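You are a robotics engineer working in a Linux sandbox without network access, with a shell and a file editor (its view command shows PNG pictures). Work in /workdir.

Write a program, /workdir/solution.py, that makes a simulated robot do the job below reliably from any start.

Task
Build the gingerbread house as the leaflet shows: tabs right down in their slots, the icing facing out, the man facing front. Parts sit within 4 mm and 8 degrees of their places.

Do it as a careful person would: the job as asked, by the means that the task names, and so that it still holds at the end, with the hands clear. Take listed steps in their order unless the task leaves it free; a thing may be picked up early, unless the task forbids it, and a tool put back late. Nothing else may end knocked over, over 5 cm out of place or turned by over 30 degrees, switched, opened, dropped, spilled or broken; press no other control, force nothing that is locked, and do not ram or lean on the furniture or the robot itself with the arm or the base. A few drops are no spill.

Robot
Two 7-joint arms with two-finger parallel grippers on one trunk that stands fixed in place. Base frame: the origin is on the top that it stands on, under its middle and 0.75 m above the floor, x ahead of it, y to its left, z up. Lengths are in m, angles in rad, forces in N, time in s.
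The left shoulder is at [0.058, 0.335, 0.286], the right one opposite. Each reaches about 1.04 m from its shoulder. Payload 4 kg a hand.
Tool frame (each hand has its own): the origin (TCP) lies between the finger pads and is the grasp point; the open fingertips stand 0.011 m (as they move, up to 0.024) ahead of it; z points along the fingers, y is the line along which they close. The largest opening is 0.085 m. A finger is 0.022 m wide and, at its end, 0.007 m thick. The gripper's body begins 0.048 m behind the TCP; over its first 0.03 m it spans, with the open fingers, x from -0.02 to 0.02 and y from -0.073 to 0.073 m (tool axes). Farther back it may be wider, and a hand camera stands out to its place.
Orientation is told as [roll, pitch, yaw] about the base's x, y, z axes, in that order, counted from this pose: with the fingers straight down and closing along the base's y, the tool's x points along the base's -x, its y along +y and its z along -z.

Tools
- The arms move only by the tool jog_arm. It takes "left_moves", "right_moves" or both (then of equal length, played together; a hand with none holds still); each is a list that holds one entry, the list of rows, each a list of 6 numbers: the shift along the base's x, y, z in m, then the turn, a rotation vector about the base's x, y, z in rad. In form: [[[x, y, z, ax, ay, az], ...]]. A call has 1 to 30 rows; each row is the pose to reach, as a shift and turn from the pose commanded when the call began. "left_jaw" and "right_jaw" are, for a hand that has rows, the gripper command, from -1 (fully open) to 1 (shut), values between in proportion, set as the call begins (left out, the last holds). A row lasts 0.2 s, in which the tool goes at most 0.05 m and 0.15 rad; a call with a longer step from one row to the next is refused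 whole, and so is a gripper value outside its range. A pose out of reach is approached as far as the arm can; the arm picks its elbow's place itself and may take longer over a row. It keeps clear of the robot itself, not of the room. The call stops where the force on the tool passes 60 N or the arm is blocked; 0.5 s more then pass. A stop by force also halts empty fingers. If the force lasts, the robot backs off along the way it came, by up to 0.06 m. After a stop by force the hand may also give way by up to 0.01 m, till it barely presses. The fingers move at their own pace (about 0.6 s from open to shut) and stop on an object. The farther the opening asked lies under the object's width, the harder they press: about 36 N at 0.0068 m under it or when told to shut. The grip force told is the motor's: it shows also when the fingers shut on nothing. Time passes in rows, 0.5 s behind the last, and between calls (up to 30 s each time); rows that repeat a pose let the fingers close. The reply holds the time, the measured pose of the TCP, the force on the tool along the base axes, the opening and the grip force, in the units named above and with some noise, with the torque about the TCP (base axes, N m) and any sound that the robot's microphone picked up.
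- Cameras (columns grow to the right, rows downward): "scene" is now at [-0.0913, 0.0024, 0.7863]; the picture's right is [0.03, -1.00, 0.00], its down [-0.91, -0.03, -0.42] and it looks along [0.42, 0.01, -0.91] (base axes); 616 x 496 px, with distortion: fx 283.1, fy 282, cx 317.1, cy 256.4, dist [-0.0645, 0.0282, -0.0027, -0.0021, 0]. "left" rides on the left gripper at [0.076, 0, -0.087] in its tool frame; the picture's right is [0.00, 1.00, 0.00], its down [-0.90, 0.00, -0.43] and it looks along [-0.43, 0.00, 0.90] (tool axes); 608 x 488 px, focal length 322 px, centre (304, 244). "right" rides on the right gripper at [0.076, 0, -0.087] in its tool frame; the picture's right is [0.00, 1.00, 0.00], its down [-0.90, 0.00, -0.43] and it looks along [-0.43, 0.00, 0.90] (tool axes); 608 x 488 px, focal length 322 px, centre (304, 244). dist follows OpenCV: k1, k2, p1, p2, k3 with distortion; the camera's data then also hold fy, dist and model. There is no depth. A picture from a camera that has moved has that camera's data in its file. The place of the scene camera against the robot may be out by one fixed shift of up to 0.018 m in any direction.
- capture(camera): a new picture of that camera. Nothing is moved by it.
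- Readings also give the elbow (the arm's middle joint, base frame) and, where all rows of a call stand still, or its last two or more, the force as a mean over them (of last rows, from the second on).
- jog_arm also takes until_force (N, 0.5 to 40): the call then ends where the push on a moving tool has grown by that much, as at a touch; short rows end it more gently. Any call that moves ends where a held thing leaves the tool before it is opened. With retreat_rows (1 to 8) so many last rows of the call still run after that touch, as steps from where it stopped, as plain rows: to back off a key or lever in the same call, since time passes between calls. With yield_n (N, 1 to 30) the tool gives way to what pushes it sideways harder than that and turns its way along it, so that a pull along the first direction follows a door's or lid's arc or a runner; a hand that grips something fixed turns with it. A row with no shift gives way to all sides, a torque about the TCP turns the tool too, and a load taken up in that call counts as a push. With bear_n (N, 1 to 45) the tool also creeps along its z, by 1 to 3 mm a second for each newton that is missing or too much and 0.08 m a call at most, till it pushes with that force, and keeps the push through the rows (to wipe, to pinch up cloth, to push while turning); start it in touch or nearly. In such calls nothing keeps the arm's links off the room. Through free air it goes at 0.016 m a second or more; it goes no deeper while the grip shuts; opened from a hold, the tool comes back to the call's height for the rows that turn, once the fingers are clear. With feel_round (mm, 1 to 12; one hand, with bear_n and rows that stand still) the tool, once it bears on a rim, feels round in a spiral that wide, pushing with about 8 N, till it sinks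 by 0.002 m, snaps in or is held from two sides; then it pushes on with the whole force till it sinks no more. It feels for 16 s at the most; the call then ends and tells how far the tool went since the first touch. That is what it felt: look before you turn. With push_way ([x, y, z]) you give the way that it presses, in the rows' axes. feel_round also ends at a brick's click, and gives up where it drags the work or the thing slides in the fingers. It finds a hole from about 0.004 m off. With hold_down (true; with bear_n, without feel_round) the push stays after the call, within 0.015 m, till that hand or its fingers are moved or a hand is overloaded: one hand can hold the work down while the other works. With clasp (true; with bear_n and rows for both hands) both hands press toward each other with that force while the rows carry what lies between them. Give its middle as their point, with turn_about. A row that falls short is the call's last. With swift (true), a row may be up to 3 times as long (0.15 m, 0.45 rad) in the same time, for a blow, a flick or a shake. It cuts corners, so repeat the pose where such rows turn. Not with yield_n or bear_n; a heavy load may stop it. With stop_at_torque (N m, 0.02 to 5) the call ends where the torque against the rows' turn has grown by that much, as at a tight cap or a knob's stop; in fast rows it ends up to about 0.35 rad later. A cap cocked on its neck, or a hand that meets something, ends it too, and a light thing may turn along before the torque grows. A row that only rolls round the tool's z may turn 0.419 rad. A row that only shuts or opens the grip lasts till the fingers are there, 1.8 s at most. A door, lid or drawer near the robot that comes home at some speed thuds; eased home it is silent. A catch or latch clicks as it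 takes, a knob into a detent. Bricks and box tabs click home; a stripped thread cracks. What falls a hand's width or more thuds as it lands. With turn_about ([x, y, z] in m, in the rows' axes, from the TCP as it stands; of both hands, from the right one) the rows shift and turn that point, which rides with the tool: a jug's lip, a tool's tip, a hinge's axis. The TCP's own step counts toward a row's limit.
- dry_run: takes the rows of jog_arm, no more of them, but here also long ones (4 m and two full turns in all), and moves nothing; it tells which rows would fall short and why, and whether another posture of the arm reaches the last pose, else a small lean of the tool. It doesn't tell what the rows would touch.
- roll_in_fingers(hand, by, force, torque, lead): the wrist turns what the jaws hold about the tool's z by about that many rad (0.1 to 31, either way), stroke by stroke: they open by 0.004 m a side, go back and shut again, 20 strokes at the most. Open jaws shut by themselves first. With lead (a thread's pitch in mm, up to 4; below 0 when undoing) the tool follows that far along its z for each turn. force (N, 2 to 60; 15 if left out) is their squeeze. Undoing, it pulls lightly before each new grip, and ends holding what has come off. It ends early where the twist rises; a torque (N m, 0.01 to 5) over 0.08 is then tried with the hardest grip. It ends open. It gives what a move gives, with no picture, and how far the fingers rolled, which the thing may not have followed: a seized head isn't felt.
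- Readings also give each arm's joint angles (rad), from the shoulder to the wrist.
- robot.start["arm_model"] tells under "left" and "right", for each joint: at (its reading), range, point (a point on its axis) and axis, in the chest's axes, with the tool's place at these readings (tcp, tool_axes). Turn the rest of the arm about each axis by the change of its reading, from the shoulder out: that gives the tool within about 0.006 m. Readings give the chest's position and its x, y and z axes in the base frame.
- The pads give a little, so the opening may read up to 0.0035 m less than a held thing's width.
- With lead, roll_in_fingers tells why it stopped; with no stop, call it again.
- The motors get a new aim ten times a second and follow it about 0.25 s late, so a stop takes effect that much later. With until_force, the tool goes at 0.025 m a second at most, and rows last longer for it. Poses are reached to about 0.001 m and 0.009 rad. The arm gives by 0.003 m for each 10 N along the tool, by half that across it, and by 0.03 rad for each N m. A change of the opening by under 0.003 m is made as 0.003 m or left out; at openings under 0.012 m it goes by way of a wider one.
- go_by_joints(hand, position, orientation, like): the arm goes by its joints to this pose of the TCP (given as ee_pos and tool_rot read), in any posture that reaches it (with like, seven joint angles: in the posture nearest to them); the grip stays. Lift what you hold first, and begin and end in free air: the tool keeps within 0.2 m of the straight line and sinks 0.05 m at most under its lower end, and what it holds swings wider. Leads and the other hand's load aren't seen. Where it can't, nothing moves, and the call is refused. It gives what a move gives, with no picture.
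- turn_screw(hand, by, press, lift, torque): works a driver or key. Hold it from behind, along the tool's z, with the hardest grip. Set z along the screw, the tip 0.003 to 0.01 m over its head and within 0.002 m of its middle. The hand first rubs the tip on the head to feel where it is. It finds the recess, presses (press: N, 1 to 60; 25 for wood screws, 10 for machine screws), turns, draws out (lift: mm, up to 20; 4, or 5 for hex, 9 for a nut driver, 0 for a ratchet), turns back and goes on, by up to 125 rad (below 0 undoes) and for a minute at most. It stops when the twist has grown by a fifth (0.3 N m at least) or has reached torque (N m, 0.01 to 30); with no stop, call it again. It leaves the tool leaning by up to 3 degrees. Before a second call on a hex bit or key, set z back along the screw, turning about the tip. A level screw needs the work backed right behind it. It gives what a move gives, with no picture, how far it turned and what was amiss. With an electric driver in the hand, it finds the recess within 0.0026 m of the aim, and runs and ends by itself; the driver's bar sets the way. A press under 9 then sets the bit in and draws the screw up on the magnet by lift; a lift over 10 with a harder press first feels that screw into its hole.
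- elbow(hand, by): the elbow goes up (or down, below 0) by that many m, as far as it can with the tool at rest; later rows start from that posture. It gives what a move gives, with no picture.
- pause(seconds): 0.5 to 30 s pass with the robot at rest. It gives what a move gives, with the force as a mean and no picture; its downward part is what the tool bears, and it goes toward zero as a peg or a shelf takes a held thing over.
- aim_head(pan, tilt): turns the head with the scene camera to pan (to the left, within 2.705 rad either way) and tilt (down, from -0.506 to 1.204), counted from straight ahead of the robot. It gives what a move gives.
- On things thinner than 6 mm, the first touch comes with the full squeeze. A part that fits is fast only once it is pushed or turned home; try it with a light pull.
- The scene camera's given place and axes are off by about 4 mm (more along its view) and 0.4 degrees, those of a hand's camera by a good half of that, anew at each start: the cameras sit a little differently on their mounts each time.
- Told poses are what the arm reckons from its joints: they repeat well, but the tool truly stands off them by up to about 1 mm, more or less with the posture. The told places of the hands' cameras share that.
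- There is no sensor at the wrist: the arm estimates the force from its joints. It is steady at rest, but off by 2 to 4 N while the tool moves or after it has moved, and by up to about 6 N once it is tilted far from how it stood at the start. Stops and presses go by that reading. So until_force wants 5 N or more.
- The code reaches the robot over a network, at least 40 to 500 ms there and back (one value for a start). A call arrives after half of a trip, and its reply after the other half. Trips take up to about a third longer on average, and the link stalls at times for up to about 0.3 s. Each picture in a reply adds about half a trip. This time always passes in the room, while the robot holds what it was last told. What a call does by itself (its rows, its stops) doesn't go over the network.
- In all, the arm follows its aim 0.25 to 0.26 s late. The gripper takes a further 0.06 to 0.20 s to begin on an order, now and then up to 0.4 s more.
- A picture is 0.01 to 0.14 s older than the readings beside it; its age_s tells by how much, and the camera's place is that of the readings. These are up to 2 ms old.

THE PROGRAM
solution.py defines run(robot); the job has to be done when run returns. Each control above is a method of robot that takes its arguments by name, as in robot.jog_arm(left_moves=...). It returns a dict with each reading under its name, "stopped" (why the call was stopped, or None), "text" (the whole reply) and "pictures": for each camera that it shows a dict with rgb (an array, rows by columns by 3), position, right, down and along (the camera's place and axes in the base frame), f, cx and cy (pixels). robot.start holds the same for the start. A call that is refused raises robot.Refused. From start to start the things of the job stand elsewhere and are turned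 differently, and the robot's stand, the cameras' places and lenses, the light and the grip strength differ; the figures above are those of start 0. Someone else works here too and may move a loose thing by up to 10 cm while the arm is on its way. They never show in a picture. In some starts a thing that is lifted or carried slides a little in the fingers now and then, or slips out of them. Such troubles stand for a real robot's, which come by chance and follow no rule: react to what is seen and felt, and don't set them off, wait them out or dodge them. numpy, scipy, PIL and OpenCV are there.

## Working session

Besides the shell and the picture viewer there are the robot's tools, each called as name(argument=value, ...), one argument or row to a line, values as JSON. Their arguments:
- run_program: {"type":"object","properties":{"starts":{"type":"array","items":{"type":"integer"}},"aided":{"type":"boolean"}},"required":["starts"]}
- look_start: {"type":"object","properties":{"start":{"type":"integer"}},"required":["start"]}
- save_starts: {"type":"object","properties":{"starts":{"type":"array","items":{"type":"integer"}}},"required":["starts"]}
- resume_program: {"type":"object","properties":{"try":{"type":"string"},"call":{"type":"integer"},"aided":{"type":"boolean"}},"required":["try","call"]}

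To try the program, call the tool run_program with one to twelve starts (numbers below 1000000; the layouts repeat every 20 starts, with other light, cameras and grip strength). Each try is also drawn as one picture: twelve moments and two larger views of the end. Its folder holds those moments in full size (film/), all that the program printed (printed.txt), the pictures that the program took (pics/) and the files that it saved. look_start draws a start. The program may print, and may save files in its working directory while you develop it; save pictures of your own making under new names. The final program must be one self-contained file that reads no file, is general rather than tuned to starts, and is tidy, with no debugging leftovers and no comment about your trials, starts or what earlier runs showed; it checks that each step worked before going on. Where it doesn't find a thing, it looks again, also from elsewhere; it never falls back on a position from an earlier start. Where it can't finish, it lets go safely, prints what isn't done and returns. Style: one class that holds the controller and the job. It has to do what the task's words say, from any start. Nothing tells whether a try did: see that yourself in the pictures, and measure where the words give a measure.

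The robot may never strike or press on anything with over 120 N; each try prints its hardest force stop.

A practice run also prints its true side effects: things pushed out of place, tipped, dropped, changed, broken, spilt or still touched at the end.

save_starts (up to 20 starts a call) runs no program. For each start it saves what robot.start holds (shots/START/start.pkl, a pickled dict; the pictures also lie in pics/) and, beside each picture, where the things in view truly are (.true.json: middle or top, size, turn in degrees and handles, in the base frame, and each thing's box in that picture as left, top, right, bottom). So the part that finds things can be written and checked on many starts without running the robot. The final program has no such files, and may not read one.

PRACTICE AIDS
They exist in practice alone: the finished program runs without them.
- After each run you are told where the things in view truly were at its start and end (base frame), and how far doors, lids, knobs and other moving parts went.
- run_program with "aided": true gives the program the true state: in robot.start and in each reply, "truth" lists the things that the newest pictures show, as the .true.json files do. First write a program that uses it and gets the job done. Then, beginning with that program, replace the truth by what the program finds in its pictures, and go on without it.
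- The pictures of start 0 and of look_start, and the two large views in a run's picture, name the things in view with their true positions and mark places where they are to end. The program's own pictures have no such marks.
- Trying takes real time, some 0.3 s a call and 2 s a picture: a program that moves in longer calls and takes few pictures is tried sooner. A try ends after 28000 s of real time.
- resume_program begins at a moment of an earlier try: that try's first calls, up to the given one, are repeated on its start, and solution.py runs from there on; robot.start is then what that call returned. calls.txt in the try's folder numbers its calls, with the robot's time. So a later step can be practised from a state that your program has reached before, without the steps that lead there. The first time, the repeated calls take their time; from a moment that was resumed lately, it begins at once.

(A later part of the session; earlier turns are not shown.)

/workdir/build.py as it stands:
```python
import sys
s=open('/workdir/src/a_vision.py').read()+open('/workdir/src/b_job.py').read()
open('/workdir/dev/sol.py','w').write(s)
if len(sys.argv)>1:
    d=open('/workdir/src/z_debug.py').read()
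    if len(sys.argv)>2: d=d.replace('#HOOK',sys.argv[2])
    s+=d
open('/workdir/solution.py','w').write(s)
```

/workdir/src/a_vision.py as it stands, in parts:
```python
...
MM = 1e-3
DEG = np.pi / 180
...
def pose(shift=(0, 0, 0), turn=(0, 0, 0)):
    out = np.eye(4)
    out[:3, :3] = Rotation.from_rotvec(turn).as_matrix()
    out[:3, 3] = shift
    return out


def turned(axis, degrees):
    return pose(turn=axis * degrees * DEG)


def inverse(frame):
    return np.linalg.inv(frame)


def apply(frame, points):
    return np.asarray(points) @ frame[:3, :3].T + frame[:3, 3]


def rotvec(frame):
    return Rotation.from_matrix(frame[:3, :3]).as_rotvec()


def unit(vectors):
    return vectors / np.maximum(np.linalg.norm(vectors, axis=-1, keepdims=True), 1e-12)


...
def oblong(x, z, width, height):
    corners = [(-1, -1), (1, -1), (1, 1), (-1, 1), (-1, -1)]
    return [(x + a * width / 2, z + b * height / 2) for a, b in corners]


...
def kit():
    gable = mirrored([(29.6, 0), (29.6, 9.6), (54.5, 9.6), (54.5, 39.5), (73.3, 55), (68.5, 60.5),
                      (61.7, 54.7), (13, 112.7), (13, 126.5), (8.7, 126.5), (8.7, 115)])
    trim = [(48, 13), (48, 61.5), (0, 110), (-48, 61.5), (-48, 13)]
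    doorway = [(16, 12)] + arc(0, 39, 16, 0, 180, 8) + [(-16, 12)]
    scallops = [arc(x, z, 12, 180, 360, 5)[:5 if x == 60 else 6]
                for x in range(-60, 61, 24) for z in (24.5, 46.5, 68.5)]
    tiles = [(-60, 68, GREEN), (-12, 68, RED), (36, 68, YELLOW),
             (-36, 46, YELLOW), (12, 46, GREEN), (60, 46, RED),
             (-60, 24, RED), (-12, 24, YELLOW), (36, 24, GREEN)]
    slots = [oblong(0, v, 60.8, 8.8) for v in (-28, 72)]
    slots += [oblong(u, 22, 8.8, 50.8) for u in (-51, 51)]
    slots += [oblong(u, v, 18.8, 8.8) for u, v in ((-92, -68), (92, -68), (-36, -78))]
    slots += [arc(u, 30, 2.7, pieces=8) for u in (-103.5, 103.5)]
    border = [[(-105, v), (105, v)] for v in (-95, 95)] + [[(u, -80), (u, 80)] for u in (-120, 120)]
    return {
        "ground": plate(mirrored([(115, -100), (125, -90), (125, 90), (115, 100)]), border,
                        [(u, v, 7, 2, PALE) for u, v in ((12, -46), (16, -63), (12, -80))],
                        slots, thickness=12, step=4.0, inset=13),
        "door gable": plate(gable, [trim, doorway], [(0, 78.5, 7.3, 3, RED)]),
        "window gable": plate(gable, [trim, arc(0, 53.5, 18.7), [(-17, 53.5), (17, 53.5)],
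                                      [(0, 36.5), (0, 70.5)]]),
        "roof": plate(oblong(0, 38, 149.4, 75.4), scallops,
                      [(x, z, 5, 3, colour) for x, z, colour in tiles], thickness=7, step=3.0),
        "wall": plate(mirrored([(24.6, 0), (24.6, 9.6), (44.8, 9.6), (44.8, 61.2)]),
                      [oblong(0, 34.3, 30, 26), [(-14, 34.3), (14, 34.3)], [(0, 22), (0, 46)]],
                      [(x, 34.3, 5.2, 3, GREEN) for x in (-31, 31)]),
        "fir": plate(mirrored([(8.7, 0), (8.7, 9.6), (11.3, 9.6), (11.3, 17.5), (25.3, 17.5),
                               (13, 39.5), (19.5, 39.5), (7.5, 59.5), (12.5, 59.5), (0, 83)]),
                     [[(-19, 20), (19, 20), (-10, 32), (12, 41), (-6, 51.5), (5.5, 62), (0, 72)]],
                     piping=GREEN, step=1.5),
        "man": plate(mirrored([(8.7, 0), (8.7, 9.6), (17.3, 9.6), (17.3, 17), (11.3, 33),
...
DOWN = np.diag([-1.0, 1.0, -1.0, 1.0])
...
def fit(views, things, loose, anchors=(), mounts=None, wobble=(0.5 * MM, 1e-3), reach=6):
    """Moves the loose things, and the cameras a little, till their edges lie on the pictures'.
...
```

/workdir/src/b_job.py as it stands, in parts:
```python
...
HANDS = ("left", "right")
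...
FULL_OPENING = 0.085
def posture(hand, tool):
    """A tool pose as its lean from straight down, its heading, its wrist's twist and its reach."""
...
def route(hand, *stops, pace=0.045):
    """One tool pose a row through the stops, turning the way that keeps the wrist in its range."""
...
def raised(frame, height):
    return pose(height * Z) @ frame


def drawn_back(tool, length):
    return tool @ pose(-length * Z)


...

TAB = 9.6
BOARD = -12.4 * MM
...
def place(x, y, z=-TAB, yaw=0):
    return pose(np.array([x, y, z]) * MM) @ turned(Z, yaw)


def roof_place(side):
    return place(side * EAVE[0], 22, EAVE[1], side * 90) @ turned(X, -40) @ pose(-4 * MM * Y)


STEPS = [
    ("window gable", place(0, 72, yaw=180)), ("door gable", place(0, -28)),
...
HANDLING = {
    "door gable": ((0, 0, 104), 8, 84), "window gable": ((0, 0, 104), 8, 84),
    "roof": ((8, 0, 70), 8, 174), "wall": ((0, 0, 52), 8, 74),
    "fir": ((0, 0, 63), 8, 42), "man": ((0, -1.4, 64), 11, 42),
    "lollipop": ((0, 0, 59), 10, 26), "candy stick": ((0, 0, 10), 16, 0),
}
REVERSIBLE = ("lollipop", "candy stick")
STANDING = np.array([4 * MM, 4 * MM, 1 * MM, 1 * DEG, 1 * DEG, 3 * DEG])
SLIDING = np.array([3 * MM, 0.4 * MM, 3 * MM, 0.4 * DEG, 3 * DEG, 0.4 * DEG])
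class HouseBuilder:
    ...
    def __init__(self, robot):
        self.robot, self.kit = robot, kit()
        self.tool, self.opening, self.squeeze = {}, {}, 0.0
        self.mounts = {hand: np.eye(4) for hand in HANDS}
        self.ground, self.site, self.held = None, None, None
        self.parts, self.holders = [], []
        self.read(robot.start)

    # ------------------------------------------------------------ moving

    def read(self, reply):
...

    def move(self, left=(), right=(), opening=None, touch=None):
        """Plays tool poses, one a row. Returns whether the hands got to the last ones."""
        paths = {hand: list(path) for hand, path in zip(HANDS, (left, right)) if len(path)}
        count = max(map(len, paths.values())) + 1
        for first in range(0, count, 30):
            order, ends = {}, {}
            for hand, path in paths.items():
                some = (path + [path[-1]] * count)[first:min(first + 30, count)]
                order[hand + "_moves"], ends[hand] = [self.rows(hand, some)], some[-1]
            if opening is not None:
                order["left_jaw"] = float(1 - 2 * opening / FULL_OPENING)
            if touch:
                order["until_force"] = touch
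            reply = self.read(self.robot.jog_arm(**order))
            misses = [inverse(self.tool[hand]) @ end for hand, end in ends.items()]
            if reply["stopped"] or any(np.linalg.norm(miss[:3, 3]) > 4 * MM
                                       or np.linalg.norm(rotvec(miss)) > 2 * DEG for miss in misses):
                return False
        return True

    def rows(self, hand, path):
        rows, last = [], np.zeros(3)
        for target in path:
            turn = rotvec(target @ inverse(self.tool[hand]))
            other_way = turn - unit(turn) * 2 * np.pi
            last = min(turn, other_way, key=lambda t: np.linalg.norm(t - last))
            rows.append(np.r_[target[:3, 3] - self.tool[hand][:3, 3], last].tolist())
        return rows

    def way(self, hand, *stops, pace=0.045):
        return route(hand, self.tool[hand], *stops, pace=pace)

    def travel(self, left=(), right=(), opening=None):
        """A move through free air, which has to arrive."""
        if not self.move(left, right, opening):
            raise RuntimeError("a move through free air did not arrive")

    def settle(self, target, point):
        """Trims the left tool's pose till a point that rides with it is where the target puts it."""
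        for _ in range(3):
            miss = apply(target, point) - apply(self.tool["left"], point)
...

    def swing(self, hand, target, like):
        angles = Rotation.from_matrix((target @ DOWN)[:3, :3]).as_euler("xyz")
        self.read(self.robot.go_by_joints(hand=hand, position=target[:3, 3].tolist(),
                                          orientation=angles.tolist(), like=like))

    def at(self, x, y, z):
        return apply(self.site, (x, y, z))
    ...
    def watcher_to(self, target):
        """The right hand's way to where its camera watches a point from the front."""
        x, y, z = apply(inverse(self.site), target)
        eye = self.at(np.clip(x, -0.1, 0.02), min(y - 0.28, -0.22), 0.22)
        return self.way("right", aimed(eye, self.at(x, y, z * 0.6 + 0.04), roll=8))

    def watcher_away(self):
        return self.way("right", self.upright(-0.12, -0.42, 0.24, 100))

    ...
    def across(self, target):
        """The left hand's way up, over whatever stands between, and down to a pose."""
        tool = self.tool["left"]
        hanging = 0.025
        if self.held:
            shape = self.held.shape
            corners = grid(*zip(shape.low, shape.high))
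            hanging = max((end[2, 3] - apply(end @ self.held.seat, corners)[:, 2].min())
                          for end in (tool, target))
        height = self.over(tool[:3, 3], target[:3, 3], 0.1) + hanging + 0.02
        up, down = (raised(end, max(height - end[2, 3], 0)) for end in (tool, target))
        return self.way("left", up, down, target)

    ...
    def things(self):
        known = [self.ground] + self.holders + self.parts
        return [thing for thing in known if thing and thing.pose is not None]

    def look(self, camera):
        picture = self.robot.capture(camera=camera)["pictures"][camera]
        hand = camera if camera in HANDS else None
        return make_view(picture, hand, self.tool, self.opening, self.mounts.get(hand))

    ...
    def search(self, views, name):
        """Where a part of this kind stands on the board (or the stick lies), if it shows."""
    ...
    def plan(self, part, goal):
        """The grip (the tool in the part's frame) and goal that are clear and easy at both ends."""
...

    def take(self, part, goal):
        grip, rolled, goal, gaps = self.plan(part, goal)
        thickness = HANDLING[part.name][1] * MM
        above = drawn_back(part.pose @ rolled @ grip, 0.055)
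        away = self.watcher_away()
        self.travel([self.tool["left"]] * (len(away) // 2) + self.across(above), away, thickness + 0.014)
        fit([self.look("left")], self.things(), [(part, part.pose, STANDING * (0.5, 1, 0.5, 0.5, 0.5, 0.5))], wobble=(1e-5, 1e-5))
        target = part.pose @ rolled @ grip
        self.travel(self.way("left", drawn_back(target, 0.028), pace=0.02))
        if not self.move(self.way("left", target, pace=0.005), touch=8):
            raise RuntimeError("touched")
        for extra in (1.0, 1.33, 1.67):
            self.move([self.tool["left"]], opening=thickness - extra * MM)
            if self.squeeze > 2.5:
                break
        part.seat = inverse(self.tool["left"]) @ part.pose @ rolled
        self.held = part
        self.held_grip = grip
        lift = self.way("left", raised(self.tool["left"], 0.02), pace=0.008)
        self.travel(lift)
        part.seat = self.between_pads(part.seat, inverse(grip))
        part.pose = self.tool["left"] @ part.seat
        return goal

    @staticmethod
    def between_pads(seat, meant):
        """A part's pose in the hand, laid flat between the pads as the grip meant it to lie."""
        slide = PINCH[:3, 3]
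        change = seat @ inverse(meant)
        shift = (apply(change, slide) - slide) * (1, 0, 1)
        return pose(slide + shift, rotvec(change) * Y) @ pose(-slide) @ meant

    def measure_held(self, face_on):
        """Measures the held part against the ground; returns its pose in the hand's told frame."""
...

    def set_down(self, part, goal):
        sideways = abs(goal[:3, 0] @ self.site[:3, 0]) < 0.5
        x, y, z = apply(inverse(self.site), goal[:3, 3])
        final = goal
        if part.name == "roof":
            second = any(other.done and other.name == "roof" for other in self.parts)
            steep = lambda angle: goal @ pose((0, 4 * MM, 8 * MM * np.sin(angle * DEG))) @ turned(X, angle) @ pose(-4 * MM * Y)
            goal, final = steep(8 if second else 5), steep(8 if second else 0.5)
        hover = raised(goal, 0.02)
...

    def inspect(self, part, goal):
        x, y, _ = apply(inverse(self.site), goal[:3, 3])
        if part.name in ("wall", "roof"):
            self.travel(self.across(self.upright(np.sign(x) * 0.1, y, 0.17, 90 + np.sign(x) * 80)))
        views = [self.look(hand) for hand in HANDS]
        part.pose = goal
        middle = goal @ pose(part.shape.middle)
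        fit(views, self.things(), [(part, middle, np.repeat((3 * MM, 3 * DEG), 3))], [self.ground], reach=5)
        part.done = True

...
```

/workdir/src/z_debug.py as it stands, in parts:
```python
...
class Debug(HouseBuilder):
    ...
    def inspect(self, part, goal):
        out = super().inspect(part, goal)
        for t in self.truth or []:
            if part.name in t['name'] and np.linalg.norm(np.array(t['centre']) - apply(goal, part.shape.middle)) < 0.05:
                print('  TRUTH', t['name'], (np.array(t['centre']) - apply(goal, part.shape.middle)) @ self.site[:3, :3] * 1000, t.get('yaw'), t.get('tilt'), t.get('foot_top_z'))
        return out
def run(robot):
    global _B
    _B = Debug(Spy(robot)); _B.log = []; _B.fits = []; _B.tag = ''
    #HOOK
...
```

View /workdir/m0.png

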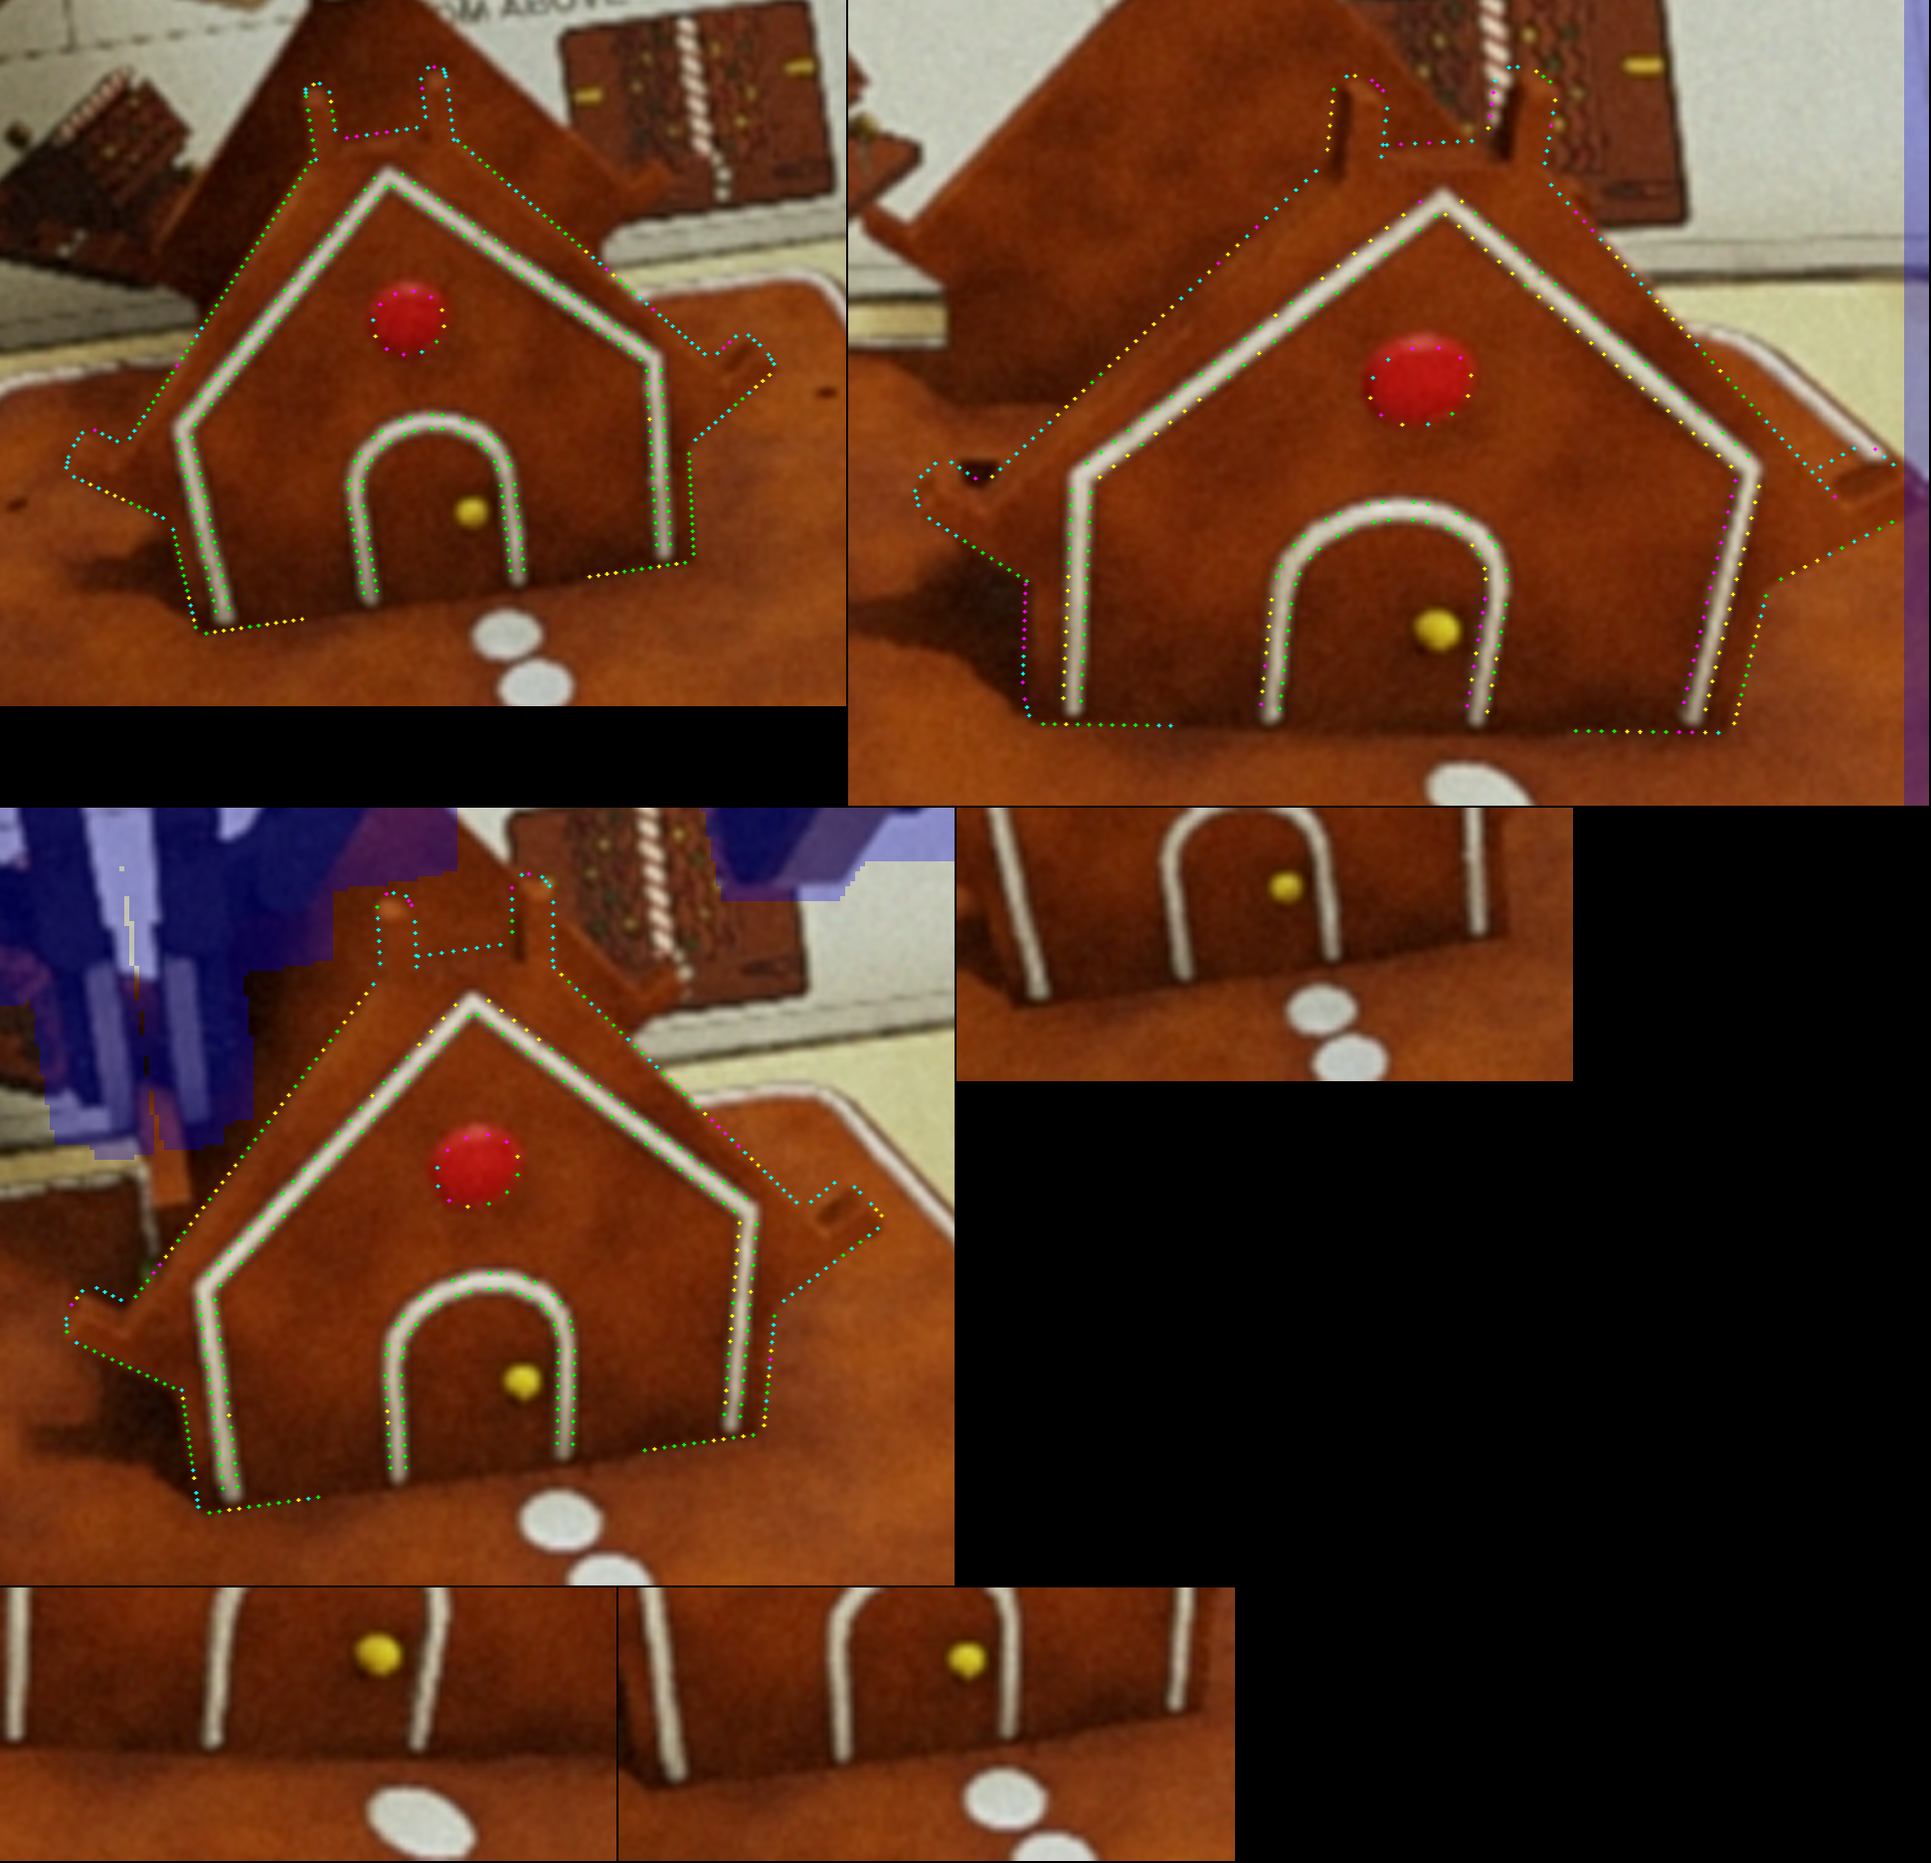

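```bash
cd /workdir
python3 - <<'E'
s=open('/workdir/src/b_job.py').read()
def rep(a,b,n=1):
    global s
    assert s.count(a)>=1,a
    s=s.replace(a,b) if n==0 else s.replace(a,b,n)
rep("TAB = 9.6","TAB = 8.2")
rep("@ pose(-4 * MM * Y)\n\n\nSTEPS","@ pose(-3.5 * MM * Y)\n\n\nSTEPS")
rep('"roof": ((8, 0, 70), 8, 174)','"roof": ((8, 0, 67), 7, 174)')
rep("""        self.read(robot.start)
""","""        self.read(robot.start)
        self.aim = dict(self.tool)
""")
i=s.index("    def move(self");j=s.index("    def swing(")
s=s[:i]+'''    def move(self, left=(), right=(), opening=None, touch=None):
        """Plays tool poses, one a row. Returns whether the hands got to the last ones."""
        paths = {hand: list(path) for hand, path in zip(HANDS, (left, right)) if len(path)}
        count = max(map(len, paths.values()))
        for first in range(0, count, 30):
            order, ends = {}, {}
            for hand, path in paths.items():
                some = (path + [path[-1]] * count)[first:min(first + 30, count)]
                order[hand + "_moves"], ends[hand] = [self.rows(hand, some)], some[-1]
            if opening is not None:
                order["left_jaw"] = float(1 - 2 * opening / FULL_OPENING)
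            if touch:
                order["until_force"] = touch
            reply = self.read(self.robot.jog_arm(**order))
            arrived = not reply["stopped"] and "out of reach" not in reply["text"]
            for hand, end in ends.items():
                miss = inverse(end) @ self.tool[hand]
                share = 0.3 if arrived else 1
                self.aim[hand] = end @ pose(share * miss[:3, 3], share * rotvec(miss))
            if not arrived:
                return False
        return True

    def rows(self, hand, path):
        rows, last = [], np.zeros(3)
        for target in path:
            turn = rotvec(target @ inverse(self.aim[hand]))
            other_way = turn - unit(turn) * 2 * np.pi
            last = min(turn, other_way, key=lambda t: np.linalg.norm(t - last))
            rows.append(np.r_[target[:3, 3] - self.aim[hand][:3, 3], last].tolist())
        return rows

    def way(self, hand, *stops, pace=0.045):
        return route(hand, self.aim[hand], *stops, pace=pace)

    def travel(self, left=(), right=(), opening=None):
        """A move through free air, which has to arrive."""
        if not self.move(left, right, opening):
            raise RuntimeError("a move through free air did not arrive")

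'''+s[j:]
rep("""like=like))
""","""like=like))
        self.aim[hand] = self.tool[hand]
""")
rep('''        tool = self.tool["left"]
        hanging''','''        tool = self.aim["left"]
        hanging''')
i=s.index("    def take(self");j=s.index("    @staticmethod")
s=s[:i]+'''    def take(self, part, goal):
        grip, rolled, goal, gaps = self.plan(part, goal)
        thickness = HANDLING[part.name][1] * MM
        above = drawn_back(part.pose @ rolled @ grip, 0.055)
        away = self.watcher_away()
        self.travel([self.aim["left"]] * (len(away) // 2) + self.across(above), away, thickness + 0.009)
        views = [self.look("left")]
        if part.name == "candy stick":
            self.parts.remove(part)
            part.pose = self.search(views, part.name).pose
            self.parts.append(part)
            grip, rolled, goal, gaps = self.plan(part, goal)
        else:
            fit(views, self.things(), [(part, part.pose, STANDING * (0.5, 1, 1, 0.5, 0.5, 0.7))], wobble=(1e-5, 1e-5))
        for shift in (0, 0.02, -0.02, 0.04):
            meant = pose(shift * X) @ grip
            target = part.pose @ rolled @ meant
            near = drawn_back(target, 0.028)
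            if self.move(self.way("left", near, pace=0.02) + route("left", near, target, pace=0.005), touch=6):
                break
            self.travel(self.way("left", near))
        self.move([self.aim["left"]] * 2, opening=thickness - (2.5 if part.name == "candy stick" else 1.0) * MM)
        part.seat = self.between_pads(inverse(self.tool["left"]) @ part.pose @ rolled, inverse(meant))
        self.held = part
        self.travel(self.way("left", raised(self.aim["left"], 0.02), pace=0.008))
        return goal

'''+s[j:]
i=s.index("    def set_down(self");j=s.index("    def inspect(")
s=s[:i]+'''    def bring(self, target, watched):
        left, right = self.across(target), self.watcher_to(watched)
        self.travel(left, [self.aim["right"]] * max(len(left) - len(right) + 2, 0) + right)

    def line_up(self, part, goal):
        """Measures the held part and brings it to just over its place. Returns its seat in the hand."""
        x, y, _ = apply(inverse(self.site), goal[:3, 3])
        hover = raised(goal, 0.018)
        if abs(goal[:3, 0] @ self.site[:3, 0]) > 0.5:
            self.bring(hover @ inverse(part.seat), apply(goal, part.shape.middle))
            return self.measure_held(face_on=True)
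        spot = (0, y, 0.14) if part.name == "candy stick" else (np.sign(x) * 0.16, y, 0.075)
        shown = [self.site @ pose(spot) @ turned(Z, yaw) @ inverse(part.seat)
                 for yaw in ((0, 180) if part.name in REVERSIBLE else (0,))]
        shown = min(shown, key=lambda tool: abs(posture("left", tool).twist))
        self.bring(shown, apply(shown @ part.seat, part.shape.middle))
        seat = self.measure_held(face_on=True)
        turned_in = self.site @ pose(spot) @ pose(turn=Z * np.arctan2(*(inverse(self.site) @ goal)[1::-1, 0]))
        high = raised(goal, 0.072 if part.name == "wall" else 0.022)
        over = raised(goal, max(turned_in[2, 3] - goal[2, 3], 0.045))
        self.travel(self.way("left", *(end @ inverse(seat) for end in (turned_in, over, high))),
                    self.watcher_to(apply(goal, part.shape.middle)))
        return self.measure_held(face_on=False)

    def set_down(self, part, goal):
        sideways = abs(goal[:3, 0] @ self.site[:3, 0]) < 0.5
        final = raised(goal, -1.5 * MM)
        if part.name == "roof":
            second = any(other.done and other.name == "roof" for other in self.parts)
            steep = lambda angle: goal @ pose((0, 3.5 * MM, 7 * MM * np.sin(angle * DEG))) @ turned(X, angle) @ pose(-3.5 * MM * Y)
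            goal, final = steep(8 if second else 5) @ pose(2 * MM * Z), steep(8 if second else 1)
        if part.name == "candy stick":
            final = goal
        seat = self.line_up(part, goal)
        entry = raised(goal, max(part.pose[2, 3] - goal[2, 3] - 3 * MM, 0.012))
        self.move(self.way("left", *(end @ inverse(seat) for end in (entry, goal, final)), pace=0.004), touch=7)
        self.measure_held(face_on=not sideways)
        self.held = None
        self.move([self.aim["left"]], opening=(HANDLING[part.name][1] + 5) * MM)
        self.travel(self.way("left", drawn_back(self.aim["left"], 0.025), pace=0.008)
                    + route("left", drawn_back(self.aim["left"], 0.025), drawn_back(self.aim["left"], 0.06)))

'''+s[j:]
rep("STANDING = np.array([4 * MM, 4 * MM, 1 * MM,","STANDING = np.array([4 * MM, 4 * MM, 0.2 * MM,")
open('/workdir/src/b_job.py','w').write(s)
s=open('/workdir/src/a_vision.py').read()
rep("for z in (24.5, 46.5, 68.5)]","for z in (22.3, 44.3, 66.3)]")
rep("""[(x, z, 5, 3, colour) for x, z, colour in tiles]""","""[(x, z - 2, 5.3, 3, colour) for x, z, colour in tiles]""")
rep("oblong(0, 38, 149.4, 75.4)","oblong(0, 37, 149.4, 73.4)")
open('/workdir/src/a_vision.py','w').write(s)
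s=open('/workdir/src/z_debug.py').read()
rep("""        out = super().inspect(part, goal)
""","""        out = super().inspect(part, goal)
        if getattr(self, 'press', 0) and part.name == 'window gable':
            top = goal @ pose((0, 0, 0.115 + 0.0245)) @ turned(Z, 90) @ DOWN
            self.travel(self.way('left', raised(top, 0.04)), opening=0.0)
            self.move(self.way('left', raised(top, -0.008), pace=0.003), touch=7)
            self.move(self.way('left', raised(self.aim['left'], -0.003), pace=0.001))
            self.travel(self.way('left', raised(top, 0.04))); self.look('right')
""")
open('/workdir/src/z_debug.py','w').write(s)
E
python3 build.py debug; python3 -c "import solution"
```

```text
(no output)
```

```bash
cd /workdir; sed -i 's/pose((0, 0, 0.115 + 0.0245)) @ turned(Z, 90)/pose((0, 0, 0.115 + 0.0245)) @ turned(Z, -90)/' src/z_debug.py; python3 build.py debug "_B.press = 1"
```

```text
(no output)
```

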